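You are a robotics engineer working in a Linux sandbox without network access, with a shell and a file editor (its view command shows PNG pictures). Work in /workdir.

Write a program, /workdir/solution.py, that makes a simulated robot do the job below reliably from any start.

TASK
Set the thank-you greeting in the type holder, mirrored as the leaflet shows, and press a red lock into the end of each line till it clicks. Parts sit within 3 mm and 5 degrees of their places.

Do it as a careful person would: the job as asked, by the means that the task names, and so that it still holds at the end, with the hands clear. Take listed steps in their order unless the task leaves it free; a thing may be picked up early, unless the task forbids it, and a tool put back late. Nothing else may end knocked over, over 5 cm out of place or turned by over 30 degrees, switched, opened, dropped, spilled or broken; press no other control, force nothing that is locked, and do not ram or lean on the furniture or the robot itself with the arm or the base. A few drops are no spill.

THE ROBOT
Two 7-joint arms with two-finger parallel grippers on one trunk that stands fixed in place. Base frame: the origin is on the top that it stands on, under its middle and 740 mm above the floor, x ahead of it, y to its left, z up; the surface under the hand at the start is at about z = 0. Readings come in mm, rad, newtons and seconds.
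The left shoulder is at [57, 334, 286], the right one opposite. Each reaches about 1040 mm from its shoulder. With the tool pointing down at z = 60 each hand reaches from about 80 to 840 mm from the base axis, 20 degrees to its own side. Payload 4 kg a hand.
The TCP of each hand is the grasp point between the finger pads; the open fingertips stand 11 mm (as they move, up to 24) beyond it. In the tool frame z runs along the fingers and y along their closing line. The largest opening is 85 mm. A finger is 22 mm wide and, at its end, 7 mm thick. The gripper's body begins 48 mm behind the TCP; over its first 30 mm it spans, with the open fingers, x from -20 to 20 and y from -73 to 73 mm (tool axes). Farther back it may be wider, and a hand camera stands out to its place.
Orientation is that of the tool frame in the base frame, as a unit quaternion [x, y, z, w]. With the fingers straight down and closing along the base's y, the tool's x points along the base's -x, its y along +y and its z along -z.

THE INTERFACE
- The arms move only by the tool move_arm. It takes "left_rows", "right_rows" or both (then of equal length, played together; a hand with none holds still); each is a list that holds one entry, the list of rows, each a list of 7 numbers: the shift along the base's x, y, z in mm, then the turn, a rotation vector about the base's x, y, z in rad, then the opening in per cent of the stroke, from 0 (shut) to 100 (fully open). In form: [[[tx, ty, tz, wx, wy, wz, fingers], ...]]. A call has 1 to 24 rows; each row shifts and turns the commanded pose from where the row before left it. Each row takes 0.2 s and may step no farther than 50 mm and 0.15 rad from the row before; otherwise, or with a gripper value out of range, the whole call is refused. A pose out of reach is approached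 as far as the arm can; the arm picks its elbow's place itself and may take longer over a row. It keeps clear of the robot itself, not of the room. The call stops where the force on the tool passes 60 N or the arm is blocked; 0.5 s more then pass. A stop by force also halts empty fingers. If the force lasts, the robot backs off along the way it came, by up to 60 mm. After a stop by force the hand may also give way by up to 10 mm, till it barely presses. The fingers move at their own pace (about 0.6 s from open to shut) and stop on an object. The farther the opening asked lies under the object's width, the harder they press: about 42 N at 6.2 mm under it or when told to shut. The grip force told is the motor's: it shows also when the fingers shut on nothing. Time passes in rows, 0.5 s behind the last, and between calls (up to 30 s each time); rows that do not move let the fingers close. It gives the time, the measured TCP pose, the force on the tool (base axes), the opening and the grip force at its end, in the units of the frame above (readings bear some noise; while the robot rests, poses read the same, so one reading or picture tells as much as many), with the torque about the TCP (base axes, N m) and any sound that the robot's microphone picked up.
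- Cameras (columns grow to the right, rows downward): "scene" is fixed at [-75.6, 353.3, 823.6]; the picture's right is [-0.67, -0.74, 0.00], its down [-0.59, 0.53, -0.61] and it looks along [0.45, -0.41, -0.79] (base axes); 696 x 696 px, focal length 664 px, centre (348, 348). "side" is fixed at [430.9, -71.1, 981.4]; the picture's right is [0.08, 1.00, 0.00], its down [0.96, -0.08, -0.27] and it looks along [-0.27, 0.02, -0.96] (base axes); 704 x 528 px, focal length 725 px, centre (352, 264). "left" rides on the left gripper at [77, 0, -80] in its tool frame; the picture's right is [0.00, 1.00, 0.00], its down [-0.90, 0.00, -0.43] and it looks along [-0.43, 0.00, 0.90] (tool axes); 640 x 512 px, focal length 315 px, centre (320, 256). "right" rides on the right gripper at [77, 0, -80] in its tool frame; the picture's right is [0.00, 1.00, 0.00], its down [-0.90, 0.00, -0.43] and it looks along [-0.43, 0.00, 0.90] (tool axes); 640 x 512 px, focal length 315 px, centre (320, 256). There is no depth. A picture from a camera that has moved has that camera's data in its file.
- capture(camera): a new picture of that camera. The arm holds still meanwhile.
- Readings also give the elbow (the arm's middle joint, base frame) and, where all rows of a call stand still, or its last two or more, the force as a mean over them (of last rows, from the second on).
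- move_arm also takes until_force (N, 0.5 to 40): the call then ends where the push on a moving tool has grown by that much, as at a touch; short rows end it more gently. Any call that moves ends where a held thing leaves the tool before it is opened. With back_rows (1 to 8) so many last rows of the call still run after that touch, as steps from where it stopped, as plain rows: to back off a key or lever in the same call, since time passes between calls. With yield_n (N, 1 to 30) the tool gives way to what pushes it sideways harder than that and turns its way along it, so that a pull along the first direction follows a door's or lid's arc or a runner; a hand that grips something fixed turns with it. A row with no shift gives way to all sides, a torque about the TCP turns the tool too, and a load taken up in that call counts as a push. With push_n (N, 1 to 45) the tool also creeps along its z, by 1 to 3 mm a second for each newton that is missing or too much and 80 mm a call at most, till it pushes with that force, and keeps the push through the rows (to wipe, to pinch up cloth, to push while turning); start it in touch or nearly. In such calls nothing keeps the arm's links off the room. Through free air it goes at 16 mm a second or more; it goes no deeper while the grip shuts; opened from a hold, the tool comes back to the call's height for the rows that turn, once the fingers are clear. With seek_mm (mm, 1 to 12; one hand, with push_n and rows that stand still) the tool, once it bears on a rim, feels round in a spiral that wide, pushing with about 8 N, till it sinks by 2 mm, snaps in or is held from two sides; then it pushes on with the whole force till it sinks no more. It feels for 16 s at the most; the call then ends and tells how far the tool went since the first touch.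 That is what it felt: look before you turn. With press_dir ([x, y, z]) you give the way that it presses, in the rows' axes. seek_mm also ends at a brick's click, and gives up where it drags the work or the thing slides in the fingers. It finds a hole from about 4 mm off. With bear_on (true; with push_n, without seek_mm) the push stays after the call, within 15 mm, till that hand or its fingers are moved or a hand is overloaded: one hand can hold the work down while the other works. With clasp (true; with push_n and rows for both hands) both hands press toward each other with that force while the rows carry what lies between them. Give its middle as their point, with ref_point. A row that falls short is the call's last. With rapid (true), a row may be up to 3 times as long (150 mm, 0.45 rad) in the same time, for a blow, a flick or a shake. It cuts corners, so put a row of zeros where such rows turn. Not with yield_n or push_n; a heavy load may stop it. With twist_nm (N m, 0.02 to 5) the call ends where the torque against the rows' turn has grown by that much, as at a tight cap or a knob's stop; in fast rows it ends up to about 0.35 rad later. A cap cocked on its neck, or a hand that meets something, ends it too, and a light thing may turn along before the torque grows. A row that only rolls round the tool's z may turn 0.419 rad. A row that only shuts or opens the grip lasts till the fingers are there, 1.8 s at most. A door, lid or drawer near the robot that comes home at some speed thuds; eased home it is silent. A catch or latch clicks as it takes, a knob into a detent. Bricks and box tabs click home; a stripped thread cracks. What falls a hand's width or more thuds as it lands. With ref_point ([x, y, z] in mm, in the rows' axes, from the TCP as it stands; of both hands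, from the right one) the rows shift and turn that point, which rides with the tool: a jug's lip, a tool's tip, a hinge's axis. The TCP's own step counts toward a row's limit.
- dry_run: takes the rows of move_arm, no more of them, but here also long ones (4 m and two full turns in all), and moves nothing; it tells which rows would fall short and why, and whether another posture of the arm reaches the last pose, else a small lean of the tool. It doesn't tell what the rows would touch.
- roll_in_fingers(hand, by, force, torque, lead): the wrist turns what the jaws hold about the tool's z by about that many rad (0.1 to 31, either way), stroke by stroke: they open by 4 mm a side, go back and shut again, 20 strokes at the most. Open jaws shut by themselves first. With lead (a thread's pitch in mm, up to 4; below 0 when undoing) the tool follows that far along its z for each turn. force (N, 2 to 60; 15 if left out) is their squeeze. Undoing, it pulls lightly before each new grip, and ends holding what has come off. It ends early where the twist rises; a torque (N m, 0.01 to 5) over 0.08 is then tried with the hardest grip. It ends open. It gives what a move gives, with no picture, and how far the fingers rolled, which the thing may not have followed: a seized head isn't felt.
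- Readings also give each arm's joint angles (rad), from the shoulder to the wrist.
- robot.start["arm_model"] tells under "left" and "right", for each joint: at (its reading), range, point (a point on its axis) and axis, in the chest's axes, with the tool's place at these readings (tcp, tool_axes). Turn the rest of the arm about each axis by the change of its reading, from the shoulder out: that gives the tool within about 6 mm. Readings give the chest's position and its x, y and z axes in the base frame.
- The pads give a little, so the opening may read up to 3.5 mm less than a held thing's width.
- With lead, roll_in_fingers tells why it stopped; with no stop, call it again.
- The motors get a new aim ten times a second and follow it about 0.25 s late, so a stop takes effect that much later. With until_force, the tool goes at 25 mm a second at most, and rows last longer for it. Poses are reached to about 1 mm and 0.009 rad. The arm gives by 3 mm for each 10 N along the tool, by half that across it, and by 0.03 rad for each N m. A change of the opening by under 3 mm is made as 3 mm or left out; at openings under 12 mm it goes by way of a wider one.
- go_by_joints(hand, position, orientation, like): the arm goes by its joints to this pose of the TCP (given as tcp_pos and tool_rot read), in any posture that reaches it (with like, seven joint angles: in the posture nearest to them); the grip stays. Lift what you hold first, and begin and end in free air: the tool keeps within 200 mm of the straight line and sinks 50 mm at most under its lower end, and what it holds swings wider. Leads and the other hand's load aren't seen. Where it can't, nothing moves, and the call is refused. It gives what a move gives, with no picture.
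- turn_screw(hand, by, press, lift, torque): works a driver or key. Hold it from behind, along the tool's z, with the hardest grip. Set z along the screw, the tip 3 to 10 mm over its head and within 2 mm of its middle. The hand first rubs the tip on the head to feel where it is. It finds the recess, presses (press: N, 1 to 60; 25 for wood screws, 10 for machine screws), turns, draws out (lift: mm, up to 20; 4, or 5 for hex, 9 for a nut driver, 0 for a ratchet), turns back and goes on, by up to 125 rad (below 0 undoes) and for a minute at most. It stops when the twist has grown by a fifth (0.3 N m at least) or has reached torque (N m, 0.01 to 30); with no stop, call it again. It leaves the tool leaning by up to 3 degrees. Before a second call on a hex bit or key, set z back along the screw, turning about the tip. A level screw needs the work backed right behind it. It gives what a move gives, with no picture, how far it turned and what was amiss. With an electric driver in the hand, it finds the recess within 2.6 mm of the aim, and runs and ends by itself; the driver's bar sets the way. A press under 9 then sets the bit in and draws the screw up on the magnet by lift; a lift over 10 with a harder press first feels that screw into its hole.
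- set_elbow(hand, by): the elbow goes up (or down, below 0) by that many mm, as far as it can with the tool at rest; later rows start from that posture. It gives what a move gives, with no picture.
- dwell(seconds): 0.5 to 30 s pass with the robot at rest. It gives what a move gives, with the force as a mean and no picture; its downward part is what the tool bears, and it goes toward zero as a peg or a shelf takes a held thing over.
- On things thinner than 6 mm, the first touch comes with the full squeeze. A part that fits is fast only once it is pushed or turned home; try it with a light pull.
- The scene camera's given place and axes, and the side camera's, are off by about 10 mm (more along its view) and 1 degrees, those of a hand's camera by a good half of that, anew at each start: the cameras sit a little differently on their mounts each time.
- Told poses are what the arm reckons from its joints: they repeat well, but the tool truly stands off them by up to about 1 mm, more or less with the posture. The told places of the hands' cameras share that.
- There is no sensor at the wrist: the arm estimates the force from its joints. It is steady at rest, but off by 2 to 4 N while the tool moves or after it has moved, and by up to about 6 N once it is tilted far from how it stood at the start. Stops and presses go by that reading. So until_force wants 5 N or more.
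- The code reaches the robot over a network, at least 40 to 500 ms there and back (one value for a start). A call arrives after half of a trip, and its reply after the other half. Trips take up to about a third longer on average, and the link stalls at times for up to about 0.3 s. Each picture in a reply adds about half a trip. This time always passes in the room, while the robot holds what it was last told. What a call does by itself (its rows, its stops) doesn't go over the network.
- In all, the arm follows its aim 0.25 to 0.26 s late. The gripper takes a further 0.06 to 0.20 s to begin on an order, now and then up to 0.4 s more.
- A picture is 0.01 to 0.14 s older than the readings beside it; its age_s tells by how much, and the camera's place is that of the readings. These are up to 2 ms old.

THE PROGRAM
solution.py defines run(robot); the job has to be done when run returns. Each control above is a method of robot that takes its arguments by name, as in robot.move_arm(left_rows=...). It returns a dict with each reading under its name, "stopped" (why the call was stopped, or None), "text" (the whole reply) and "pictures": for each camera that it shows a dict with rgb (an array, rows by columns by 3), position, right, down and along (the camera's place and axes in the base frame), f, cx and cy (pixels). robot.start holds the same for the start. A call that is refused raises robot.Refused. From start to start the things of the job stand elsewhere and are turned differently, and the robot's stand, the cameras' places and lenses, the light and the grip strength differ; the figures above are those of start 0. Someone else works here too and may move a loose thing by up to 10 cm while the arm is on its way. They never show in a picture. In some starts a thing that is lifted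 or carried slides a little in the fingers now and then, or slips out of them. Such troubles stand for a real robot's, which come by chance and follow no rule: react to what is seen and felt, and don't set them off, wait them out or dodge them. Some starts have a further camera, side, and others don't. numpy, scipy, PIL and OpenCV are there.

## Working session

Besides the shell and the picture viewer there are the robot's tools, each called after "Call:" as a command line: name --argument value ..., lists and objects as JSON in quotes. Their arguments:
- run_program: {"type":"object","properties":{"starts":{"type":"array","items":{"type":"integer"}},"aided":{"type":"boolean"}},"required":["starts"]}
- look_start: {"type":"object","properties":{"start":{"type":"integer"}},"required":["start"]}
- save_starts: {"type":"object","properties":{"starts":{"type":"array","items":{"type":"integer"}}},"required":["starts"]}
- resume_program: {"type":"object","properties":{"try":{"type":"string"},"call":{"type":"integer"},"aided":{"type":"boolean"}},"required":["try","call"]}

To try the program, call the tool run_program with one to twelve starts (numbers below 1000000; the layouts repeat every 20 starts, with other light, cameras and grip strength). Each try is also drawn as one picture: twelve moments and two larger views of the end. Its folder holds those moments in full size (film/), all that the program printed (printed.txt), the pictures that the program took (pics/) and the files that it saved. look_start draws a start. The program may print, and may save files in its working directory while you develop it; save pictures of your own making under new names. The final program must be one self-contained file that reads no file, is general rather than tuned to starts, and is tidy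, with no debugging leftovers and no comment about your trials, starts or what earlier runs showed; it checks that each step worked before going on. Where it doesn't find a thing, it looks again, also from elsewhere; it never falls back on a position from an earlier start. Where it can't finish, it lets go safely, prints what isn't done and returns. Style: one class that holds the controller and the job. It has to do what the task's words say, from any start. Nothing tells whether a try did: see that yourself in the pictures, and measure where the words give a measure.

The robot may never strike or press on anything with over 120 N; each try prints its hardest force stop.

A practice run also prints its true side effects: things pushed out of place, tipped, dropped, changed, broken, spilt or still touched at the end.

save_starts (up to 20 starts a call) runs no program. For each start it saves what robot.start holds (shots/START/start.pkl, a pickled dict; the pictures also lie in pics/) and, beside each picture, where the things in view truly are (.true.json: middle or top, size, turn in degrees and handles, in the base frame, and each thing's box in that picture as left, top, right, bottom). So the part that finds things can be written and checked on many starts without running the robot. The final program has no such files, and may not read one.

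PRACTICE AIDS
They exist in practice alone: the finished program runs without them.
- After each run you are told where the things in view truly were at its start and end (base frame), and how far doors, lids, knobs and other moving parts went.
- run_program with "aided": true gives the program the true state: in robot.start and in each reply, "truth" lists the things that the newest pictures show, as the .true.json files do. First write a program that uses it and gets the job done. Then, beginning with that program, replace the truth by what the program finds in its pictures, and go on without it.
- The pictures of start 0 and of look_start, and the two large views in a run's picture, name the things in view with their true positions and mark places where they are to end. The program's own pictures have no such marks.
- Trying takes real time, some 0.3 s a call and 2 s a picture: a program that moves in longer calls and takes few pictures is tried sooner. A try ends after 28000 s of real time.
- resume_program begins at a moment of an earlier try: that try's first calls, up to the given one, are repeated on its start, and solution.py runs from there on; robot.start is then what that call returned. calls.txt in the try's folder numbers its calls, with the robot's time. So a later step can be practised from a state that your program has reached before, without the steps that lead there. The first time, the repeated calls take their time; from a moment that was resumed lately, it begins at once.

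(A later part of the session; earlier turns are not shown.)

```bash
cd /workdir && sed -n 1,420p dev/p2.py
```

```text
# ---------------------------------------------------------------- the hand's geometry

HANDS = {"left": 1, "right": -1}
SHOULDER, WRIST, NEAREST, FARTHEST = np.array([57.0, 334.0, 286.0]), 309.5, 249.0, 725.0
DOWN, CAMERA, STROKE = turn(Y, 180), np.array([77.0, 0.0, -80.0]), 85.0
BULK = [box(38, 98, -46, 46, -115, -68), box(-46, 46, -46, 46, -360, -150)]
PAD, BITE, PLAY, GAP, HOVER = 11.0, 8.0, 3.0, 2.5, 37.0
TIP_PITCH, SET_PITCH = -30, 60
CLICKS = ("snap", "click")


def make_slots():
    """Every part's place in the holder, in the leaflet's order."""
    places = []
    for y, line in zip(LINE_Y, LINES):
        x = CHANNEL_X
        for kind in line:
            places.append((kind, shift(x - WIDTH[kind] / 2, y, FLOOR + BODY / 2)))
            x -= WIDTH[kind]
    places += [("lock", shift(LOCK_X, y, FLOOR + LOCK_HEIGHT / 2)) for y in LINE_Y]
    return [Record(kind=kind, pose=pose, filled=False, clicked=False) for kind, pose in places]


def raised(pose, by):
    return shift(z=by) @ pose


def hovering(pose):
    """The pose above a grip in which the hand, with what it holds, clears all the parts."""
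    return raised(pose, HOVER + 0.35 * (180 - tilt(pose)))


def alike(first, second, within, angle):
    return (np.linalg.norm((first - second)[:2, 3]) < within
            and np.linalg.norm(rotation_between(first, second)) < angle)


def arm_line(hand, pose):
    """From the shoulder to the wrist."""
    return pose[:3, 3] - WRIST * pose[:3, 2] - SHOULDER * (1, HANDS[hand], 1)


def roll(hand, pose):
    """The tool's turn against the arm, from 0 to 360; the last joint cannot pass over 0."""
    return (bearing(pose[:, 1]) - 90 - bearing(arm_line(hand, pose))) % 360


def strain(hand, pose):
    """How awkward a pose is for an arm; infinite out of its reach."""
    reach = np.linalg.norm(arm_line(hand, pose))
    if not NEAREST < reach < FARTHEST:
        return np.inf
    return max(0, 275 - reach, reach - 690) + 1.5 * max(0, abs(roll(hand, pose) - 180) - 140)


@functools.lru_cache
def hand_points(opening):
    """Points on the gripper's edges, close together on the fingers."""
    points = []
    for middle, half in gripper_boxes(opening) + BULK:
        step = 3.5 if half[0] < 12 else 12.0
        grid = np.stack(np.meshgrid(*[np.linspace(-1, 1, int(2 * h / step) + 2) for h in half]), -1)
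        points.append(middle + half * grid[(abs(grid) == 1).sum(-1) >= 2])
    return np.vstack(points)


def basis(closing, up):
    return frame(np.stack([np.cross(closing, up), closing, up], axis=1))


def make_grip(kind, up, closing, pitch, offset=0.0, bite=BITE):
    """A grip from above, in the part's own frame. A positive pitch lifts the camera."""
    half = SHAPES[kind].half
    width, top = 2 * half @ abs(closing), half @ abs(up)
    tip = max(top - bite, 1.7 + PAD * abs(np.sin(np.radians(pitch))) - top)
    pose = (basis(closing, up) @ shift(offset, 0, tip) @ DOWN @ turn(Y, pitch)
            @ shift(z=-fingertip(width)))
    return Record(pose=pose, width=width, closing=closing, up=up, pitch=pitch)


def setting_grips(kind):
    """Grips with which a part goes into its line, clear of the part before it."""
    offset = max(0.0, 14 - WIDTH[kind] / 2 - (kind == "lock"))
    return [make_grip(kind, Z, way * Y, pitch, -way * offset, bite)
            for pitch, bite in ((0, BITE), (12, 7), (-12, 7), (24, 5.5), (-24, 5.5))
            for way in (1, -1)]


def closings(kind, up):
    return [way * axis for axis in np.eye(3) for way in (1, -1)
            if not axis @ up and SHAPES[kind].half @ axis < 20]


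def moving_grips(kind, up):
    """Grips that take a part elsewhere and leave it the same way up."""
    offsets = (0, -25, 25) if kind == "border" else (0, -7, 7)
    return [make_grip(kind, up, closing, pitch, offset) for closing in closings(kind, up)
            for pitch in (0, 15, -15, 30, -30) for offset in offsets]


def tipping_grips(kind, up):
    """Slanted grips that bring a fallen part a quarter turn nearer to upright."""
    grips = []
    for closing in closings(kind, up):
        then_up = np.cross(up, closing)
        if then_up[2] > up[2]:
            offset = max(0.0, 1.7 + PAD * np.sin(np.radians(SET_PITCH))
                         - SHAPES[kind].half @ abs(then_up))
            grips.append(make_grip(kind, up, closing, TIP_PITCH, -offset))
            grips[-1].up = then_up
    return grips


def camera_over(point, height, yaw, slant):
    """The tool's pose from which the camera sees the point `slant` degrees off the vertical."""
    return (level(*point, yaw) @ shift(-height * np.tan(np.radians(slant)), 0, height)
            @ DOWN @ turn(Y, 13.5 - slant) @ shift(*-CAMERA))


# ---------------------------------------------------------------- the controller and the job

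class Setback(Exception):
    """A step did not work out; the job goes on from a fresh look."""


class Hopeless(Exception):
    """The job cannot be finished."""


class Typesetter:
    def __init__(self, robot):
        self.robot, self.reading = robot, robot.start
        self.hand = "left"
        self.fingers = dict.fromkeys(HANDS, STROKE)
        self.mount = dict.fromkeys(HANDS, np.eye(4))
        self.slots = make_slots()
        self.holder, self.boards = None, []
        self.loose, self.doubtful = [], []
        self.held, self.misses = None, []
        self.clicked = self.unsure = False

    # ------------------------------------------------------------ moving

    def tool(self):
        rotation = Rotation.from_quat(self.reading[self.hand + "_tool_rot"]).as_matrix()
        return frame(rotation, self.reading[self.hand + "_tcp_pos"])

    def opening(self):
        return self.reading[self.hand + "_grip_width"]

    def load(self):
        return self.reading[self.hand + "_ft_force"][2]

    def rows(self, poses):
        fingers = 100 * self.fingers[self.hand] / STROKE
        return [np.r_[end[:3, 3] - start[:3, 3], np.radians(rotation_between(start, end)),
                      fingers].tolist() for start, end in zip(poses, poses[1:])]

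    def play(self, poses, **options):
        """Moves through the poses and tells whether the arm went all the way."""
        rows = self.rows(poses)
        for first in range(0, len(rows), 24):
            self.reading = self.robot.move_arm(**{self.hand + "_rows": [rows[first:first + 24]]},
                                               **options)
            self.clicked |= any(sound in str(self.reading.get("heard")) for sound in CLICKS)
            if self.held and self.opening() < self.held.width - 4:
                kind, self.held = self.held.kind, None
                raise Setback(f"the {kind} slipped out of the fingers")
            if self.reading["stopped"]:
                return False
        return True

    def path(self, start, goal, spin, stride, swing):
        """Even steps to the goal that turn by `spin` about the vertical and skirt the shoulder."""
        lean = rotation_between(start, turn(Z, -spin) @ goal)
        count = int(max(distance(start, goal) / stride,
                        (abs(spin) + np.linalg.norm(lean)) / swing)) + 1
        least = min(np.linalg.norm(arm_line(self.hand, pose)) for pose in (start, goal))
        poses = [start]
        for share in np.arange(1, count + 1) / count:
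            pose = turn(Z, share * spin) @ turn(lean, share) @ start
            pose[:3, 3] = start[:3, 3] + share * (goal - start)[:3, 3]
            arm = arm_line(self.hand, pose)
            radius = np.sqrt(max(0, min(least, NEAREST + 15) ** 2 - arm[2] ** 2))
            pose[:2, 3] += unit(arm[:2]) * max(0, radius - np.linalg.norm(arm[:2]))
            poses.append(pose)
        if max(map(distance, poses, poses[1:])) > 1.1 * stride:
            return self.path(start, goal, spin, stride, 0.8 * swing)
        return poses

    def winding(self):
        """The present roll, with the full turns that the wrist's joints show."""
        joints = np.degrees(self.reading[self.hand + "_joint angles"])
        rough = 180 - HANDS[self.hand] * (joints[4] + joints[6])
        return rough + wrap(roll(self.hand, self.tool()) - rough)

    def route(self, start, winding, goal, stride, swing):
        sweep = wrap(bearing(arm_line(self.hand, goal)) - bearing(arm_line(self.hand, start)))
        return self.path(start, goal, roll(self.hand, goal) - winding + sweep, stride, swing)

    def reachable(self, *goals):
        poses, winding = [self.tool()], self.winding()
        for goal in goals:
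            poses += self.route(poses[-1], winding, goal, 200, 50)[1:]
            winding = roll(self.hand, goal)
        try:
            reply = self.robot.dry_run(**{self.hand + "_rows": [self.rows(poses)]})
        except self.robot.Refused:
            return False
        return "every row is in reach" in reply["text"]

    def travel(self, goal):
        """A longer way through free air, turning the way that the wrist allows."""
        self.play(self.route(self.tool(), self.winding(), goal, 30 if self.held else 45, 8))
        if self.reading["stopped"] or not self.settle(goal, 3.0, 2.0):
            self.misses.append(goal)
            raise Setback("the hand did not get where it was sent")

    def move(self, goal, stride=20.0, **options):
        return self.play(self.path(self.tool(), goal, 0, stride, 4), **options)

    def settle(self, goal, within=0.5, angle=0.35):
        for attempt in range(4):
            tool = self.tool()
            if distance(tool, goal) < within and np.linalg.norm(rotation_between(tool, goal)) < angle:
                return True
            if attempt == 3 or distance(tool, goal) > 30:
                return False
            self.move(goal)

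    def lower(self, goal, beyond=0.0, force=8):
        """Goes down to the goal or a touch, and tells how far above the goal that was."""
        self.move(raised(goal, -beyond), 4.5, until_force=force)
        return self.tool()[2, 3] - goal[2, 3]

    def rise(self, by=HOVER):
        if by > 1:
            self.move(raised(self.tool(), by))

    def set_fingers(self, opening):
        self.fingers[self.hand] = opening
        self.play([np.eye(4)] * 2)

    def park(self):
        self.rise(120 - self.tool()[2, 3])
        side = HANDS[self.hand]
        goal = level(490, 400 * side, 520, 180 + 10 * side) @ DOWN @ turn(Y, 40)
        if distance(self.tool(), goal) > 10:
            self.travel(goal)

    def use(self, hand):
        if hand != self.hand:
            self.park()
            self.hand = hand

    # ------------------------------------------------------------ what stands where

    def in_holder(self, slot):
        return Record(kind=slot.kind, pose=self.holder.pose @ slot.pose)

    def seated(self, without=None):
        return [self.in_holder(slot) for slot in self.slots if slot.filled and slot is not without]

    def things(self, without=None):
        things = self.boards + self.loose + self.seated(without)
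        things += [self.holder] if self.holder else []
        if self.held and without is not self.held:
            things.append(Record(kind=self.held.kind, pose=self.tool() @ inverse(self.held.grip)))
        return [thing for thing in things if thing is not without]

    def solids(self, without=None):
        return solids_of(self.things(without))

    def on_holder(self, point):
        return (abs(apply(inverse(self.holder.pose), point)[:2]) < (HOLDER_X, HOLDER_Y)).all()

    def floors(self, point):
        """The heights on which a part might rest at this point."""
        if self.on_holder(point):
            return [self.holder.pose[2, 3] + z for z in (FLOOR, RAIL, FLOOR + BODY + RELIEF)]
        for board in self.boards:
            if (abs(apply(inverse(board.pose), point)[:2]) < (BOARD_X, BOARD_Y)).all():
                return [BOARD_FLOOR]
        return [0.0] if len(self.boards) == 2 else [0.0, BOARD_FLOOR]

    def bounds(self):
        """The corners of the patch of table that the job's things take up."""
        corners = np.vstack([box_corners(*solid) for solid in self.solids(self.held)])
        return corners.min(0), corners.max(0)

    def trespass(self, pose, bounds):
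        """How far the hand reaches to where the leaflet or other things may stand."""
        low, high = bounds
        boxes = placed(pose, gripper_boxes(32) + BULK)
        x, y, z = np.vstack([box_corners(*solid) for solid in boxes]).T
        behind = np.minimum(x - high[0] - 20 - z / 2, 290 - z)
        beside = np.minimum(np.maximum(y - high[1], low[1] - y) - 20, 50 - z)
        return max(0, 2 * behind.max(), beside.max())

    # ------------------------------------------------------------ looking

    def look(self):
        picture = self.robot.capture(camera=self.hand)["pictures"][self.hand]
        return make_view(picture, self.mount[self.hand], self.tool(), self.opening())

    def look_at(self, point, height, yaw=0.0, slant=0.0, hands=None):
        """A view of the point, with the camera turned as nearly to `yaw` as suits the arm."""
        options = []
        for hand, change in itertools.product(hands or [self.hand], range(-180, 180, 15)):
            pose = camera_over(point, height, yaw + change, slant)
            cost = strain(hand, pose) + 0.6 * abs(change) + 30 * (hand != self.hand)
            if self.boards:
                cost += 10 * self.trespass(pose, self.bounds())
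            options.append((cost, hand, pose))
        for cost, hand, pose in sorted(options, key=lambda option: option[0])[:6]:
            if cost < 300:
                self.use(hand)
                if self.reachable(pose):
                    self.travel(pose)
                    return self.look()
        return None

    def spot_holder(self, view, slack):
        """The holder as the view shows it, wherever it stands; None if it does not."""
        guesses = holder_guesses(view) + ([self.holder.pose] if self.holder else [])
        inside = solids_of(slot for slot in self.slots if slot.filled)
        fits = [fit([view], "holder", guess, [(guess @ pose, half) for pose, half in inside], slack)
                for guess in guesses]
        return max((one for one in fits if one.support > 0.6), key=lambda one: one.support,
                   default=None)

    def find_holder(self, slack=(8, 8, 0.7, 0.1, 0.1, 3)):
        side = HANDS[self.hand]
        spots = [(self.holder.pose[:2, 3], 220)] if self.holder else []
        spots += [((250, 30 * side), 340), ((200, -100 * side), 260), ((250, 130 * side), 260),
                  ((300, -30 * side), 260), ((250, -230 * side), 300), ((250, 280 * side), 300)]
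        for point, height in spots:
            view = self.look_at((*point, 0), height, 20 * side)
            found = view and self.spot_holder(view, slack)
            if found:
                self.holder = found
                return view
        raise Setback("the holder is not to be seen")

    def track_holder(self, view):
        """Brings the holder's pose up to date, if the view shows it where it was."""
        found = fit([view], "holder", self.holder.pose, self.solids(self.holder),
                    (3, 3, 0.7, 0.1, 0.1, 2))
        if found.support > 0.5:
            self.holder = found
        return found.support > 0.5

    def calibrate(self):
        """Finds how the camera truly sits on the hand, from views all round the holder."""
        loosely, sightings = (10, 10, 12, 1.5, 1.5, 2), []
        self.mount[self.hand] = np.eye(4)
        views = [self.find_holder(loosely)]
        middle = np.r_[self.holder.pose[:2, 3], RAIL]
        azimuth = bearing(middle - SHOULDER * (1, HANDS[self.hand], 1))
        for turned, slant, aside in ((45, 28, 55), (135, -8, -55), (225, 28, 55), (315, -8, -55)):
            yaw = azimuth + turned * HANDS[self.hand]
            views.append(self.look_at(middle + aside * turn(Z, yaw)[:3, 1], 175, yaw, slant))
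        for view in filter(None, views):
            found = self.spot_holder(view, loosely)
            if found:
                found = fit([view], "holder", found.pose, [], loosely, (2, 1.5))
                sightings.append((view.told, inverse(view.camera) @ found.pose))

        def errors(values):
            holder = inverse(level(*values[6:8], 0, values[8]))
            gaps = [holder @ told @ twist(values[:6]) @ seen for told, seen in sightings]
            return np.concatenate([np.r_[gap[:3, 3] / 0.5, rotation_between(np.eye(4), gap) / 0.2]
                                   for gap in gaps])

        if len(sightings) < 4:
            raise Setback("too few views of the holder to calibrate the camera")
        best = least_squares(errors, np.r_[np.zeros(6), middle[:2], bearing(self.holder.pose[:, 0])])
        if abs(best.fun).max() > 5:
            raise Setback("the views of the holder do not agree")
        self.mount[self.hand] = twist(best.x[:6])
        self.holder = Record(kind="holder", pose=level(*best.x[6:8], 0, best.x[8]))

    def match(self, views, kind, pose, solids, slack, axes=np.eye(3)):
        """Fits a part to the views. `sure` suits a new find, `fair` a part that was expected."""
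        part = fit(views, kind, pose, solids, slack, axes=axes)
        like = np.mean([likeness(view, kind, part.pose, solids) for view in views])
        part.sure = part.support > 0.5 and like > (0.85 if kind == "lock" else 0.76)
        part.fair = part.support > 0.45 and part.overall > 0.55 and like > 0.55
        part.score = like + part.overall
        return part

    def match_resting(self, views, kind, guess, solids):
        """Fits a part that lies flat on what is under it, or else leans on something."""
        floors, parts = self.floors(guess[:3, 3]), []
        for floor in floors:
            pose = flattened(guess)
            pose[:3, 3] = slide_to_height(views[0], guess[:3, 3], floor + underside(kind, pose))
            parts.append(self.match(views, kind, pose, solids, (3, 3, 0.25, 0.2, 0.2, 6)))
        flat = max(parts, key=lambda part: part.score)
        if flat.sure and flat.overall > 0.7 or flat.score < 0.8:
            return flat
        parts = [self.match(views, kind, pose, solids, (4, 4, 4, 10, 10, 6))
                 for pose in (flat.pose, guess)]
        parts = [part for part in parts if part.score > flat.score + 0.12
                 and part.pose[2, 3] - underside(kind, part.pose) > floors[0] - 2]
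        return max(parts, key=lambda part: part.score, default=flat)

    def match_outline(self, view, mask, kind, point, solids):
        """Fits a part to the blot at this point, whichever way up it lies."""
        guesses = outline_guesses(view, mask, kind, point, self.floors(point)[0])
        least = max(0.5, max(score for score, _ in guesses) - 0.12)
        return [self.match_resting([view], kind, guess, solids)
                for score, guess in guesses if score > least]

    def blocks_in(self, view, solids):
        parts = [self.match_resting([view], kind, guess, solids)
                 for kind, guess in glyph_guesses(view, BOARD_FLOOR + BODY + RELIEF / 2)
                 if likeness(view, kind, guess, solids) > 0.4]
```

```bash
cd /workdir && sed -n 420,871p dev/p2.py
```

```text
                 if likeness(view, kind, guess, solids) > 0.4]
        found = []
        for part in sorted(parts, key=lambda part: -part.score):
            taken = solids_of(found + self.seated())
            if part.sure and (not taken or clearance(part.pose[None, :3, 3], taken) > 5):
                found.append(part)
        return found

    def locks_in(self, view, solids, blocks):
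        patches = [solid for y in LINE_Y for solid in
                   placed(self.holder.pose, [box(-CHANNEL_X, -58.9, y - 14, y + 14, FLOOR, FLOOR)])]
        mask = view.red & ~covered(view, view.gripper + solids_of(blocks + self.seated()), 1.0)
        plan, found = plan_of(view, 15), []
        left = (pick_up_colours(mask & ~covered(view, patches), plan.pixels) > 0.5) & plan.seen
        thickness = cv2.distanceTransform(left.astype(np.uint8), cv2.DIST_L2, 5)
        for at in peaks(cv2.GaussianBlur(thickness, (0, 0), 2), 2.2, 8, 12):
            parts = self.match_outline(view, mask, "lock", plan.points[tuple(at)],
                                       solids + solids_of(blocks))
            best = max((part for part in parts if part.sure), key=lambda part: part.score,
                       default=None)
            if best and all(distance(best.pose, other.pose) > 12 for other in found):
                found.append(best)
        return found

    def survey(self, view):
        """Takes note of the boards and loose parts; a part on the bare table must show twice."""
        if len(self.boards) < 2:
            self.boards += [board for board in find_boards(view, self.solids())
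                            if all(distance(board.pose, known.pose) > 100 for known in self.boards)]
        solids = solids_of([self.holder] + self.boards + self.seated())
        blocks = self.blocks_in(view, solids)
        for part in blocks + self.locks_in(view, solids, blocks):
            before = [old for old in self.loose + self.doubtful if distance(old.pose, part.pose) < 12]
            again = [old for old in before if old.kind == part.kind and distance(old.pose, part.pose) < 6]
            if part.kind == "lock" and any(old.checked for old in again):
                continue
            for old in before:
                self.forget(old)
            part.checked = part.kind != "lock"
            on_table = self.floors(part.pose[:3, 3])[0] == 0
            (self.doubtful if on_table and not again else self.loose).append(part)

    def survey_at(self, spot, height, yaw, hands=HANDS):
        view = self.look_at((*spot, 0), height, yaw, hands=hands)
        if view:
            self.survey(view)

    def forget(self, part):
        self.loose = [other for other in self.loose if other is not part]
        self.doubtful = [other for other in self.doubtful if other is not part]

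    def candidates(self, kind):
        return [part for part in self.loose if part.kind == kind]

    def missing(self, kind):
        wanted = sum(slot.kind == kind and not slot.filled for slot in self.slots)
        return len(self.candidates(kind)) < wanted

    def search(self, kind):
        """Looks from one place after another until all parts of this kind are known."""
        low, high = self.bounds()
        here = np.clip(self.tool()[:2, 3], low[:2], high[:2] - (60, 0))
        spots = [thing.pose[:2, 3] for thing in self.boards + [self.holder]]
        spots += [(x, y) for x in (170, high[0] - 60) for y in np.linspace(low[1], high[1], 4)]
        spots = [here] + sorted(spots, key=lambda spot: np.linalg.norm(spot - here))
        for yaw, spot in itertools.product((0, 180), spots):
            for part in self.doubtful:
                if part.kind == kind and self.missing(kind):
                    self.survey_at(part.pose[:2, 3] - (30, 0), 190, yaw)
                    self.forget(part)
            if not self.missing(kind):
                return
            self.survey_at(spot, 220, yaw)
        if not self.candidates(kind):
            raise Hopeless(f"no {kind} is to be seen")

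    def confirm(self, view, part):
        """Refits a loose part in a close view; surveys the view if the part is not there."""
        found = self.match_resting([view], part.kind, part.pose, self.solids(part))
        if not found.fair:
            self.forget(part)
            self.survey(view)
            raise Setback(f"the {part.kind} is not where it was")
        part.pose = found.pose

    def examine(self, lock):
        """Looks at a lock's profile, to tell its tapered end from its top."""
        middle, yaw, solids = lock.pose[:3, 3], bearing(lock.pose[:, 1]), self.solids(lock)
        yaw = min((yaw, yaw + 180), key=lambda one: self.cost_of(
            self.hand, camera_over(middle, 115, one, 35), self.bounds()))
        view = self.look_at(middle, 115, yaw, 35, HANDS)
        lock.checked = True
        if view:
            fits = [self.match_resting([view], "lock", lock.pose @ turn(Y, angle), solids)
                    for angle in (0, 180)]
            fits += [one for one in self.match_outline(view, view.red, "lock", middle, solids)
                     if distance(one.pose, lock.pose) < 10]
            lock.pose = max(fits, key=lambda one: one.score).pose
            self.confirm(view, lock)

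    def check_held(self, view):
        """Brings the grip up to date, as the part may have slid in the fingers."""
        tool, kind = self.tool(), self.held.kind
        middle = inverse(self.held.grip)[:3, 3]

        def slid(x, z, angle):
            slide = shift(x, 0, z) @ shift(*middle) @ turn(Y, angle) @ shift(*-middle)
            return self.match([view], kind, tool @ slide @ inverse(self.held.grip), [],
                              (2, 0.5, 1, 0.3, 3, 0.5), tool[:3, :3])

        best = slid(0, 0, 0)
        if not best.fair or best.overall < 0.66:
            slides = itertools.product((0, -3, 3), (0, 3), (0, -10, 10))
            rival = max(itertools.starmap(slid, slides), key=lambda one: one.score)
            best = rival if rival.score > best.score + 0.08 else best
        if best.fair:
            self.held.grip = inverse(best.pose) @ tool

    # ------------------------------------------------------------ planning

    def room(self, pose, opening, solids):
        """The clearance round the gripper at this pose."""
        points = apply(pose, hand_points(opening))
        points = points[points[:, 2] < 60]
        return min(points[:, 2].min(), clearance(points, solids)) if len(points) else 30.0

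    def cost_of(self, hand, pose, bounds):
        cost = max(strain(hand, pose), strain(hand, hovering(pose)))
        if cost < np.inf:
            cost += 3 * self.trespass(pose, bounds)
            cost += 150 * sum(alike(pose, miss, 5, 8) for miss in self.misses)
        return cost

    def picks(self, part, pose, grips):
        """The ways to take the part, were it at this pose, with each hand."""
        solids, bounds = self.solids(part), self.bounds()
        for grip in grips:
            room = self.room(pose @ grip.pose, grip.width + 2 * PLAY, solids)
            for hand in HANDS if room > 1.0 else ():
                cost = (self.cost_of(hand, pose @ grip.pose, bounds) + 3 * abs(grip.pitch)
                        + 10 * max(0, 3 - room) + 30 * (hand != self.hand))
                if cost < np.inf:
                    yield Record(cost=cost, hand=hand, grip=grip, part=part, pose=pose)

    def setting_moves(self, part, pose, slot):
        """Moves that take an upright part from this pose straight to its slot."""
        if tilt(pose) > 30:
            return
        solids, bounds, target = self.solids(part), self.bounds(), self.in_holder(slot).pose
        for angle in (0, 180) if part.kind in SAME_BOTH_WAYS else (0,):
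            for move in self.picks(part, pose @ turn(Z, angle), setting_grips(part.kind)):
                start, end = move.pose @ move.grip.pose, target @ move.grip.pose
                move.cost += (self.cost_of(move.hand, end, bounds) + 0.05 * distance(start, end)
                              + 0.1 * abs(roll(move.hand, end) - roll(move.hand, start)))
                if move.cost < np.inf and self.room(end, DEPTH, solids) > 0.5:
                    move.target, move.slot = target, slot
                    yield move

    def free_spots(self, part):
        """Flat places with room for a part, each with a cost, and what stands round them."""
        corners = np.vstack([box_corners(*solid) for solid in solids_of(self.boards + [self.holder])])
        walls = [(pose, half) for pose, half in self.solids(part) if pose[2, 3] + half[2] > 7]
        spots = []
        for x in np.arange(140, corners[:, 0].max() - 30, 20):
            for y in np.arange(corners[:, 1].min() + 30, corners[:, 1].max() - 30, 20):
                floors, room = self.floors((x, y, 0)), clearance(np.array([[x, y, 8.0]]), walls)
                cost = min(strain(hand, level(x, y, 40, 180) @ DOWN) for hand in HANDS)
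                if len(floors) < 3 and room > 18 and cost < np.inf:
                    cost += 2 * max(0, 42 - room) + 20 * (floors[0] == 0) + 100 * (len(floors) - 1)
                    spots.append((cost, np.array([x, y, floors[0]])))
        return spots, walls

    def put_downs(self, hand, part, grip, start):
        """Poses in which the hand can put the part down with `grip.up` upward, the best first."""
        spots, walls = self.free_spots(part)
        solids, bounds, options = self.solids(part), self.bounds(), []
        rest = inverse(basis(grip.closing, grip.up))
        rests = [level(0, 0, underside(part.kind, rest), yaw) @ rest for yaw in range(0, 360, 30)]
        lean = np.sin(np.radians(tilt(rest @ grip.pose)))
        for cost, spot in spots:
            here = []
            for target in (shift(*spot) @ rest for rest in rests):
                end = target @ grip.pose
                here.append((cost + strain(hand, end) + 0.15 * distance(start, end)
                             + 0.1 * abs(roll(hand, end) - roll(hand, start))
                             + lean * abs(roll(hand, end) - 180), target))
            options += sorted(here, key=lambda option: option[0])[:2]
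        for cost, target in sorted(options, key=lambda option: option[0])[:150]:
            end = target @ grip.pose
            if (cost < np.inf and self.cost_of(hand, end, bounds) < strain(hand, end) + 40
                    and clearance(apply(target, SHAPES[part.kind].points), walls) > 5
                    and self.room(end, grip.width + 2 * PLAY, solids) > 1.0):
                yield target

    def within_grasp(self, part, pose, slot):
        """Whether the next move could go on from this pose."""
        moves = (self.setting_moves(part, pose, slot) if tilt(pose) < 30
                 else self.picks(part, pose, tipping_grips(part.kind, upward(pose))))
        return any(move.cost < (130 if tilt(pose) < 30 else 200) for move in moves)

    def staging_moves(self, parts, grips, slot=None):
        """Moves that put one of the parts down elsewhere, ready for its slot if that is given."""
        picks = [move for part in parts
                 for move in self.picks(part, part.pose, grips(part.kind, upward(part.pose)))]
        for move in sorted(picks, key=lambda move: move.cost)[:8]:
            targets = self.put_downs(move.hand, move.part, move.grip, move.pose @ move.grip.pose)
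            targets = (target for target in itertools.islice(targets, 25)
                       if distance(target, move.pose) > 40 * (slot is None)
                       and (slot is None or self.within_grasp(move.part, target, slot)))
            for target in itertools.islice(targets, 3):
                yield Record(**vars(move), target=target, slot=None)

    def plan(self, slot):
        """The next move for a slot: set its part, stand it up, shift it, or clear its way."""
        parts = self.candidates(slot.kind)
        parts = [part for part in parts if self.on_holder(part.pose[:3, 3])] or parts
        for part in parts:
            if not part.checked:
                self.examine(part)
        direct = sorted((move for part in parts for move in self.setting_moves(part, part.pose, slot)),
                        key=lambda move: move.cost)
        fallen = [part for part in parts if tilt(part.pose) > 30]
        neighbours = [other for other in self.loose for part in parts if other is not part
                      and clearance(other.pose[None, :3, 3], solids_of([part])) < 40]
        for move in itertools.chain((move for move in direct if move.cost < 200),
                                    self.staging_moves(fallen, tipping_grips, slot),
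                                    self.staging_moves(parts, moving_grips, slot),
                                    (move for move in direct if move.cost >= 200),
                                    self.staging_moves(neighbours, moving_grips)):
            start, end = move.pose @ move.grip.pose, move.target @ move.grip.pose
            self.use(move.hand)
            if self.reachable(hovering(start), start, hovering(start), hovering(end), end):
                return move
        raise Hopeless(f"there is no way to take the {slot.kind}")

    # ------------------------------------------------------------ handling the parts

    def pick(self, move):
        part, grip = move.part, move.grip
        part.pose, self.fingers[self.hand] = move.pose, grip.width + 2 * PLAY
        self.travel(hovering(part.pose @ grip.pose))
        self.confirm(self.look(), part)
        goal = part.pose @ grip.pose
        self.move(raised(goal, 26))
        landed = self.lower(goal) > 2.5
        if not landed:
            self.set_fingers(0)
        if landed or abs(self.opening() - grip.width) > 3:
            self.misses.append(goal)
            self.set_fingers(grip.width + 2 * PLAY)
            self.move(hovering(goal))
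            self.forget(part)
            self.survey(self.look())
            raise Setback(f"the fingers missed the {part.kind}")
        off = (inverse(goal) @ self.tool())[:3, 3]
        self.forget(part)
        self.held = Record(kind=part.kind, grip=grip.pose @ shift(off[0], 0, off[2]),
                           width=grip.width, closing=grip.closing, up=grip.up)
        self.move(hovering(goal))

    def release(self, play):
        """Lets go and rises; the part counts as loose until it is seen in its slot."""
        part = Record(kind=self.held.kind, pose=self.tool() @ inverse(self.held.grip), checked=True)
        opening, self.held = self.held.width + 2 * play, None
        self.loose.append(part)
        self.set_fingers(opening)
        self.move(hovering(self.tool()))
        return part

    def put_down(self, target):
        self.travel(hovering(target @ self.held.grip))
        self.check_held(self.look())
        goal = target @ self.held.grip
        self.move(raised(goal, 26))
        if self.lower(goal, 8) > 4:
            self.misses.append(goal)
            raise Setback(f"something is in the way under the {self.held.kind}")
        self.release(PLAY)

    def set_aside(self):
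        """Puts what the hand still holds down on a free spot."""
        held = self.held
        grip = Record(pose=held.grip, width=held.width, closing=held.closing, up=held.up)
        for target in itertools.islice(self.put_downs(self.hand, held, grip, self.tool()), 12):
            if self.reachable(hovering(target @ held.grip), target @ held.grip):
                return self.put_down(target)
        raise Hopeless(f"there is no room to put the {held.kind} down")

    def sight_slot(self, entry):
        """Brings the part over its slot and looks at both it and the holder."""
        for _ in range(3):
            self.travel(hovering(self.holder.pose @ entry @ self.held.grip))
            view = self.look()
            self.check_held(view)
            if self.track_holder(view):
                return
            self.find_holder()
        raise Setback("the holder does not show well from over the slot")

    def seat(self, slot):
        """Lowers the held part into its line and slides a block up to the one before it."""
        lock = slot.kind == "lock"
        entry = slot.pose @ shift(0 if lock else -GAP)
        for aside in (0, 0, 0.8, -0.8):
            self.sight_slot(entry)
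            goal = self.holder.pose @ entry @ shift(y=aside) @ self.held.grip
            over_rails = raised(goal, RAIL - FLOOR + 2.5)
            if self.room(goal, DEPTH, self.solids(self.held)) < 0:
                raise Setback(f"the {slot.kind} has slid too far in the fingers")
            self.move(raised(goal, 28))
            if self.lower(over_rails) < 2:
                self.settle(over_rails)
                if -3.5 < self.lower(goal, 6, 12 if lock else 8) < 4.5:
                    break
            self.move(hovering(goal))
        else:
            raise Setback(f"the {slot.kind} does not go into its line")
        if not lock:
            snug = self.holder.pose @ slot.pose @ shift(0.5, aside) @ self.held.grip
            self.move(raised(snug, self.tool()[2, 3] - snug[2, 3] + 0.3), 1.5)
        part = self.release(2.0)
        view = self.look()
        self.track_holder(view)
        self.confirm(view, part)

    def in_place(self, pose, slot):
        target = self.in_holder(slot).pose
        angles = (0, 180) if slot.kind in SAME_BOTH_WAYS else (0,)
        return (abs(pose[2, 3] - target[2, 3]) < (5 if slot.kind == "lock" else 3)
                and any(alike(pose @ turn(Z, angle), target, 3, 5) for angle in angles))

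    def fill(self, slot):
        """Makes one move toward the slot's part sitting in it."""
        if self.missing(slot.kind):
            self.search(slot.kind)
        if not any(self.in_place(part.pose, slot) for part in self.candidates(slot.kind)):
            move = self.plan(slot)
            self.pick(move)
            self.clicked = False
            if move.slot:
                self.seat(slot)
            else:
                self.put_down(move.target)
        for part in self.candidates(slot.kind):
            if not slot.filled and self.in_place(part.pose, slot):
                self.forget(part)
                slot.filled = True

    def press(self, slot):
        """Presses a lock home with the shut fingers, a little harder each time, till it clicks."""
        top = self.in_holder(slot).pose @ shift(-5.5, 0, LOCK_HEIGHT / 2 + fingertip(0))
        goals = [(hand, top @ turn(Z, angle) @ DOWN) for hand in HANDS for angle in (0, 180)]
        hand, goal = min(goals, key=lambda one: self.cost_of(*one, self.bounds())
                         + 100 * (one[0] != self.hand)
                         + 100 * (not alike(one[1], self.tool(), 20, 20)))
        self.use(hand)
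        self.fingers[hand] = 0
        self.travel(raised(goal, 22))
        self.lower(goal, 5)
        depth, unloaded = 0, min(0, self.load())
        while not self.clicked and depth < 22 and self.load() - unloaded < 49:
            if not self.play([np.eye(4)] + [shift(z=-2.5)] * 2):
                break
            depth += 2.5
        self.play([np.eye(4), shift(z=depth + 5)])
        self.move(hovering(goal))
        if not self.clicked:
            raise Setback("the lock has not clicked")

    # ------------------------------------------------------------ the job

    def persist(self, step, *arguments, tries=3):
        for _ in range(tries):
            try:
                return step(*arguments)
            except (Setback, self.robot.Refused) as setback:
                print(f"Trying again: {setback}.")
                self.unsure = True
                self.rise(85 - self.tool()[2, 3])
        raise Hopeless(f"{step.__name__} failed {tries} times")

    def explore(self):
        """Calibrates each hand's camera and looks over the things on its side."""
        for self.hand in HANDS:
            self.rise(380 - self.tool()[2, 3])
        for hand, side in HANDS.items():
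            self.use(hand)
            self.persist(self.calibrate)
            self.persist(self.survey_at, (250, 200 * side), 290, 20 * side, [hand])

    def inspect(self):
        """Looks the holder over: a slot counts as filled only while its part shows in it."""
        unseen = [slot for slot in self.slots if slot.filled and not slot.clicked]
        for yaw in (0, 180, 90):
            view = self.look_at(self.holder.pose[:3, 3], 190, yaw)
            if not view or not self.track_holder(view):
                view = self.find_holder()
            parts = [self.match_resting([view], slot.kind, self.in_holder(slot).pose,
                                        self.solids(slot)) for slot in unseen]
            unseen = [slot for slot, part in zip(unseen, parts)
                      if not part.fair or not self.in_place(part.pose, slot)]
            if not unseen:
                break
        for slot in unseen:
            slot.filled = False
        self.survey(view)

    def undone(self):
        return [slot for slot in self.slots
                if not slot.filled or slot.kind == "lock" and not slot.clicked]

    def advance(self):
        """Takes the next step of the job: the blocks line by line, then the locks."""
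        if self.held:
            self.set_aside()
        if self.unsure:
            self.inspect()
            self.unsure = False
        for slot in self.undone()[:1]:
            if not slot.filled:
                self.fill(slot)
            if slot.filled and slot.kind == "lock":
                if not self.clicked:
                    self.press(slot)
                slot.clicked, self.clicked = True, False
            self.unsure = not self.undone()

    def withdraw(self):
        """Lets go of anything held, on whatever is under it, and takes the hand away."""
        if self.held:
            self.lower(raised(self.tool(), -self.tool()[2, 3]))
            self.release(PLAY)
        self.park()

    def run(self):
        try:
            self.explore()
            for _ in range(5 * len(self.slots)):
                if self.undone() or self.unsure:
                    self.persist(self.advance, tries=8)
        except Hopeless as trouble:
            print(f"Giving up: {trouble}.")
        try:
            self.persist(self.withdraw)
        except Hopeless as trouble:
            print(f"The hand is not clear: {trouble}.")
        undone = ", ".join(slot.kind for slot in self.undone())
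        print(f"Not done: {undone}." if undone else "The greeting is set and locked.")


def run(robot):
    Typesetter(robot).run()
```

```bash
cd /workdir && sed -n 335,385p dev/p1.py; cat dev/tail.py; cat dev/vw.py; cat dev/post.py; cat dev/notes.py dev/lg.py; cat tl.py
```

```text
def silhouette(view, points):
    mask = np.zeros(view.red.shape, np.uint8)
    hull = cv2.convexHull(np.clip(project(view, points), -3000, 3000).astype(np.float32))
    cv2.fillConvexPoly(mask, np.round(hull * 8).astype(np.int32), 1, shift=3)
    return mask.astype(bool)


def covered(view, solids, grow=0):
    mask = np.zeros(view.red.shape, bool)
    for pose, half in solids:
        mask |= silhouette(view, box_corners(pose, half + grow))
    return mask


def plan_of(view, z):
    """A millimetre grid on the plane z: its points, their pixels and which are in sight."""
    x, y = np.meshgrid(np.arange(*AREA[:2]), np.arange(*AREA[2:]))
    points = np.stack([x, y, np.full(x.shape, z)], axis=-1).astype(float)
    pixels = project(view, points)
    steep = unit(view.camera[:3, 3] - points)[..., 2] > 0.6
    free = pick_up_colours(covered(view, view.gripper), pixels) < 0.5
    return Record(points=points, pixels=pixels, seen=in_picture(view, pixels, 2) & steep & free)


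def peaks(scores, least, apart, count):
    """Row and column of the highest local maxima."""
    top = cv2.dilate(scores, np.ones((2 * apart + 1, 2 * apart + 1), np.uint8))
    found = np.argwhere((scores >= top) & (scores > least))
    return found[np.argsort(-scores[tuple(found.T)])[:count]]


# ---------------------------------------------------------------- fitting a model's edges

def visible_edges(view, shape, pose, solids):
    """The edge samples that the view should show, with their normals in the picture."""
    eye = view.camera[:3, 3]
    sight = apply(inverse(pose), eye) - shape.points
    first, second = (sight * shape.first).sum(1) > 0, (sight * shape.second).sum(1) > 0
    shown = np.select([shape.mode == CREASE, shape.mode == OUTLINE],
                      [first & second, (first != second) & (second | (shape.second[:, 2] < 1))],
                      first | second)
    points = apply(pose, shape.points)
    pixels = project(view, points)
    index = np.flatnonzero(shown & in_picture(view, pixels, 6))
    own = placed(pose, shape.solids) if len(shape.solids) > 2 else []
    index = index[~hidden(points[index], eye, solids + view.gripper + own)]
    pixels = pixels[index]

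    def way(vectors):
        return project(view, apply(pose, (shape.points + 0.1 * vectors)[index])) - pixels



# ======================= development only
import pickle as _pk, time as _tm, traceback as _tb
_plain_run = run
class _Rec:
    def __init__(s, r):
        s.r, s.start, s.Refused, s.log = r, r.start, r.Refused, [('start', {}, {k: v for k, v in r.start.items() if k != 'pictures'})]
        s.t = 0
    def __getattr__(s, name):
        def call(**kw):
            try:
                o = getattr(s.r, name)(**kw)
            except s.Refused as e:
                s.log.append((name, kw, str(e))); _note('REFUSED', name, str(e)[:200]); raise
            s.t = o.get('time_s', s.t)
            s.log.append((name, kw, o))
            if name == 'dry_run' and 'every row' not in o['text']: _note('dry:', o['text'][:260].replace('\n', ' | '))
            if name == 'move_arm':
                if o['stopped'] and 'as much as was asked' not in o['stopped']: _note('STOP', o['stopped'][:200])
                if o.get('heard'): _note('heard', o['heard'], [o[h + '_ft_force'] for h in HANDS])
                if 'out of reach' in o['text']: _note('SHORT', [l for l in o['text'].split('\n') if 'reach' in l][0][:200])
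            return o
        return call
_R = None
_LOG = []
def _note(*a):
    _LOG.append('[%d %.0fs] ' % (len(_R.log) - 1, _R.t) + ' '.join(str(x) for x in a))
def _p(T): return '(%.1f %.1f %.1f y%.1f t%.1f)' % (*T[:3, 3], bearing(T[:, 0] if abs(T[2, 0]) < .7 else -T[:, 2]), tilt(T))
def _f(f): return '%s%s s%.2f o%.2f l%.2f' % (f.kind, _p(f.pose), f.support, f.overall, getattr(f, 'score', f.overall) - f.overall)
def _wrap(name, before=None, after=None):
    old = getattr(Typesetter, name)
    def new(self, *a, **k):
        if before: before(self, *a, **k)
        r = old(self, *a, **k)
        if after: after(self, r, *a, **k)
        return r
    new.__name__ = name
    setattr(Typesetter, name, new)
def _six(T): return np.round(np.r_[T[:3, 3], rotation_between(np.eye(4), T)], 2).tolist()
_wrap('calibrate', after=lambda s, r: _note('calibrated', s.hand, _six(s.mount[s.hand]), _p(s.holder.pose)))
_wrap('survey', before=lambda s, v: _M and _note('   last', *[_f(m) for m in sorted(_M, key=lambda m: -m.score)[:2]]), after=lambda s, r, v: _note('survey', s.hand, *['\n      ' + _f(p) + d for L, d in ((s.boards, ''), (s.loose, ''), (s.doubtful, ' ?')) for p in L if hasattr(p, 'matches') and p.matches[0].view is v]) or _M.clear())
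_wrap('plan', after=lambda s, m, slot: _note('PLAN', slot.kind, m.hand, m.part.kind, _p(m.pose), '->', 'slot' if m.slot else _p(m.target), 'pitch', m.grip.pitch, 'cost %.0f' % m.cost, 'roll %.0f %.0f' % (roll(m.hand, m.pose @ m.grip.pose), roll(m.hand, m.target @ m.grip.pose))))
_M = []
_ls = least_squares
def least_squares(f, x):
    r = _ls(f, x); _note('residuals', np.round(r.fun.reshape(-1, 6), 1).tolist()); return r
_wrap('match', after=lambda s, r, *a: _M.append(r))
_wrap('inspect', before=lambda s: _M.clear(), after=lambda s, r: _note('inspect', [sl.kind for sl in s.slots if sl.filled], 'min', min([round(m.score, 2) for m in _M if m.fair] + [9])))
_wrap('examine', before=lambda s, p: _note('examine', _p(p.pose)))
_wrap('confirm', before=lambda s, v, p, **k: (_M.clear(), _note('  confirm', p.kind, _p(p.pose))), after=lambda s, r, v, p, **k: _note('      ->', *[_f(m) for m in sorted(_M, key=lambda m: -m.score)[:2]], 'H', _six(inverse(s.holder.pose) @ p.pose) if distance(s.holder.pose, p.pose) < 95 else ''))
_G = []
_wrap('check_held', before=lambda s, v: (_M.clear(), _G.append(s.held.grip)), after=lambda s, r, v: _note('  held', len(_M), _f(max(_M, key=lambda m: m.score)), 'change', _six(inverse(s.held.grip) @ _G[-1])))
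_wrap('track_holder', after=lambda s, r, v: _note('  holder', r, _f(s.holder) if r else ''))
_wrap('lower', after=lambda s, r, g, *a: _note('  lower %.1f' % r, 'xy', np.round((s.tool() - g)[:2, 3], 1), 'touch' if s.reading['stopped'] else ''))
_wrap('set_fingers', after=lambda s, r, o: _note('  fingers', o, s.opening(), s.reading[s.hand + '_ft_force']))
def run(robot):
    global _R
    _R = _Rec(robot)
    global print
    _print = print
    print = lambda *a: (_note('PRINT', *a), _print('[%d]' % (len(_R.log) - 1), *a))
    t = _tm.process_time()
    try:
        _plain_run(_R)
    except Exception:
        _note(_tb.format_exc()); _print(_tb.format_exc()[-600:])
    finally:
        _print('cpu %.0f s, sim %.0f s, calls %d' % (_tm.process_time() - t, _R.t, len(_R.log)))
        open('notes.txt', 'w').write('\n'.join(_LOG) + '\n')
        if type(robot).__name__ != 'Replay':
            for _, _, o in _R.log:
                if isinstance(o, dict):
                    for p in o.get('pictures', {}).values():
                        p['rgb'] = cv2.imencode('.png', np.asarray(p['rgb'], np.uint8))[1]
            _pk.dump(_R.log, open('log.pkl', 'wb'))
import sys,re,glob,time; sys.path.insert(0,'/workdir/dev')
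from replay import *
from PIL import Image
np.set_printoptions(suppress=True,precision=2,linewidth=200)
G={'__name__':'sol'}
exec(compile(''.join(open('/workdir/dev/'+f).read() for f in('p1.py','p2.py')),'/workdir/solution.py','exec'),G)
globals().update({k:v for k,v in G.items() if not k.startswith('__') and k not in('run',)})
def P(T): return '(%.1f %.1f %.1f y%.1f t%.1f)' % (*T[:3, 3], bearing(T[:, 0] if abs(T[2,0])<.7 else -T[:,2]), tilt(T))
def F(f): return '%s%s s%.2f o%.2f l%.2f' % (f.kind, P(f.pose), f.support, f.overall, getattr(f, 'score', f.overall) - f.overall)
class Run:
    def __init__(s,n):
        s.L=load(n); s.dir=rundir(n); s.notes=open(s.dir+'/notes.txt').read()
        s.mount={h:twist(np.array(eval(m))) for h,m in re.findall(r'calibrated (\w+) (\[.*?\])',s.notes)}
        s.caps=[i for i,l in enumerate(s.L) if l[0]=='capture']
    def view(s,i,cal=True):
        h=s.L[i][1]['camera']; r=[l[2] for l in s.L[:i] if isinstance(l[2],dict) and h+'_tcp_pos' in l[2]][-1]
        tool=frame(Rotation.from_quat(r[h+'_tool_rot']).as_matrix(),r[h+'_tcp_pos'])
        v=make_view(s.L[i][2]['pictures'][h],s.mount[h] if cal else np.eye(4),tool,r[h+'_grip_width']); v.hand=h; v.i=i; v.rgb=s.L[i][2]['pictures'][h]['rgb']
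        return v
def crop(v,point,fits=(),r=60,k=4,img=None):
    c=np.round(project(v,np.array(point,float))).astype(int)
    im=v.rgb if img is None else img
    if im.ndim==2: im=np.dstack([im.astype(np.uint8)*(255 if im.dtype==bool else 1)]*3)
    M=np.array([[k,0,-k*(c[0]-r)+(k-1)/2],[0,k,-k*(c[1]-r)+(k-1)/2]],float)
    im=cv2.warpAffine(np.ascontiguousarray(im),M,(2*r*k,2*r*k),flags=cv2.INTER_CUBIC)
    for f in fits:
        for m in f.matches:
            if m.view is v:
                for p,o,w in zip(project(v,apply(f.pose,m.points)),m.offset,m.weight):
                    cv2.circle(im,tuple(np.round(M@np.r_[p,1]).astype(int).tolist()),1,(0,255,0) if abs(o)<.8 and w>.2 else (0,120,255),-1)
    im=np.ascontiguousarray(im[::-1,::-1]); cv2.putText(im,str(getattr(v,'i','')),(3,14),0,.5,(255,255,0),1)
    return im
def sheet(ims,c,out='/workdir/pics/x.png'):
    h=max(i.shape[0] for i in ims); w=max(i.shape[1] for i in ims)
    S=np.zeros((h*((len(ims)+c-1)//c),w*c,3),np.uint8)
    for n,i in enumerate(ims): S[h*(n//c):h*(n//c)+i.shape[0],w*(n%c):w*(n%c)+i.shape[1]]=i
    Image.fromarray(S).save(out)
def setter(holder,filled=0):
    t=Typesetter(Record(start={})); t.holder=Record(kind='holder',pose=level(*holder))
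    for s in t.slots[:filled]: s.filled=True
    return t
if __name__=='__main__':
    R=Run(sys.argv[1]); ims=[]
    for i in sys.argv[3:]:
        i=max(c for c in R.caps if c<=int(i)); im=np.ascontiguousarray(list(R.L[i][2]['pictures'].values())[0]['rgb'][::-1,::-1]); cv2.putText(im,str(i),(3,20),0,.7,(255,255,0),2); ims.append(im)
    sheet(ims,int(sys.argv[2]))
import sys,pickle,numpy as np
from replay import rundir
for run in sys.argv[1:]:
    L=pickle.load(open(rundir(run)+'/log.pkl','rb'))
    for h in('left','right'):
        R=[(i,np.degrees(o[h+'_joint angles']),o[h+'_elbow'],o[h+'_tcp_pos']) for i,(n,k,o) in enumerate(L) if isinstance(o,dict) and h+'_elbow' in o]
        J=np.array([r[1] for r in R]); E=np.array([r[2] for r in R])
        print(run,h,'Jmin',J.min(0).astype(int),'Jmax',J.max(0).astype(int),'E',E.min(0).astype(int),E.max(0).astype(int))
        fl=abs(J[:,2])>90
        for k in np.flatnonzero(fl[1:]!=fl[:-1])[:4]: print('      flip',R[k+1][0],J[k].astype(int),R[k][3],'->',J[k+1].astype(int),R[k+1][3])
"""nt.py RUN from to [regex to drop]"""
import sys,re
from replay import rundir
a,b=int(sys.argv[2]),int(sys.argv[3]); on=False
for l in open(rundir(sys.argv[1])+'/notes.txt'):
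    m=re.match(r'\[(\d+) ',l)
    if m: on=a<=int(m[1])<=b
    if on and not(len(sys.argv)>4 and re.search(sys.argv[4],l)): print(re.sub(' +',' ',l.rstrip())[:230])
import sys,pickle,numpy as np,glob
from replay import rundir
d=rundir(sys.argv[1])
L=pickle.load(open(d+'/log.pkl','rb'))
for i in range(int(sys.argv[2]),min(len(L),int(sys.argv[3])+1)):
    n,kw,o=L[i]
    if isinstance(o,str): print(i,n,'REFUSED',o); continue
    h=[k[:-5] for k in kw if k.endswith('_rows')]
    if n=='move_arm':
        h=h[0]; r=np.array(kw[h+'_rows'][0])
        print(i,h,len(r),np.round(r[:,:3].sum(0),1),np.round(np.degrees(r[:,3:6].sum(0)),1),round(r[0,6]),'->',o[h+'_tcp_pos'],'F',o[h+'_ft_force'],'w',o[h+'_grip_width'],np.round(np.degrees(o[h+'_joint angles'])).astype(int).tolist(),o[h+'_elbow'],(o['stopped'] or '')[:70])
        if len(sys.argv)>4: print(o['text'])
    else: print(i,n,{k:v for k,v in kw.items() if 'rows' not in k},o['text'][:300] if n=='dry_run' else '')
import json,glob,pickle,numpy as np
def truth(s):
    d={}
    out=[]
    for f in glob.glob(f'shots/{s}/pics/*.true.json'):
        for t in json.load(open(f))['things']:
            k=(t['name'],tuple(t['centre']))
            if k not in d:
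                d[k]=t; out.append(t)
    return out
if __name__=='__main__':
  for s in range(20):
    st=pickle.load(open(f'shots/{s}/start.pkl','rb'))
    print('==',s,list(st['pictures']),st['left_tcp_pos'],st['right_tcp_pos'],st['chest position'])
    for t in sorted(truth(s),key=lambda t:t['name']):
        print('  ',t['name'],t['centre'],t['size'],t['yaw'],t['tilt'],t['foot_top_z'], {k:v for k,v in t.items() if k not in('name','centre','size','yaw','tilt','foot_top_z','box')})
```

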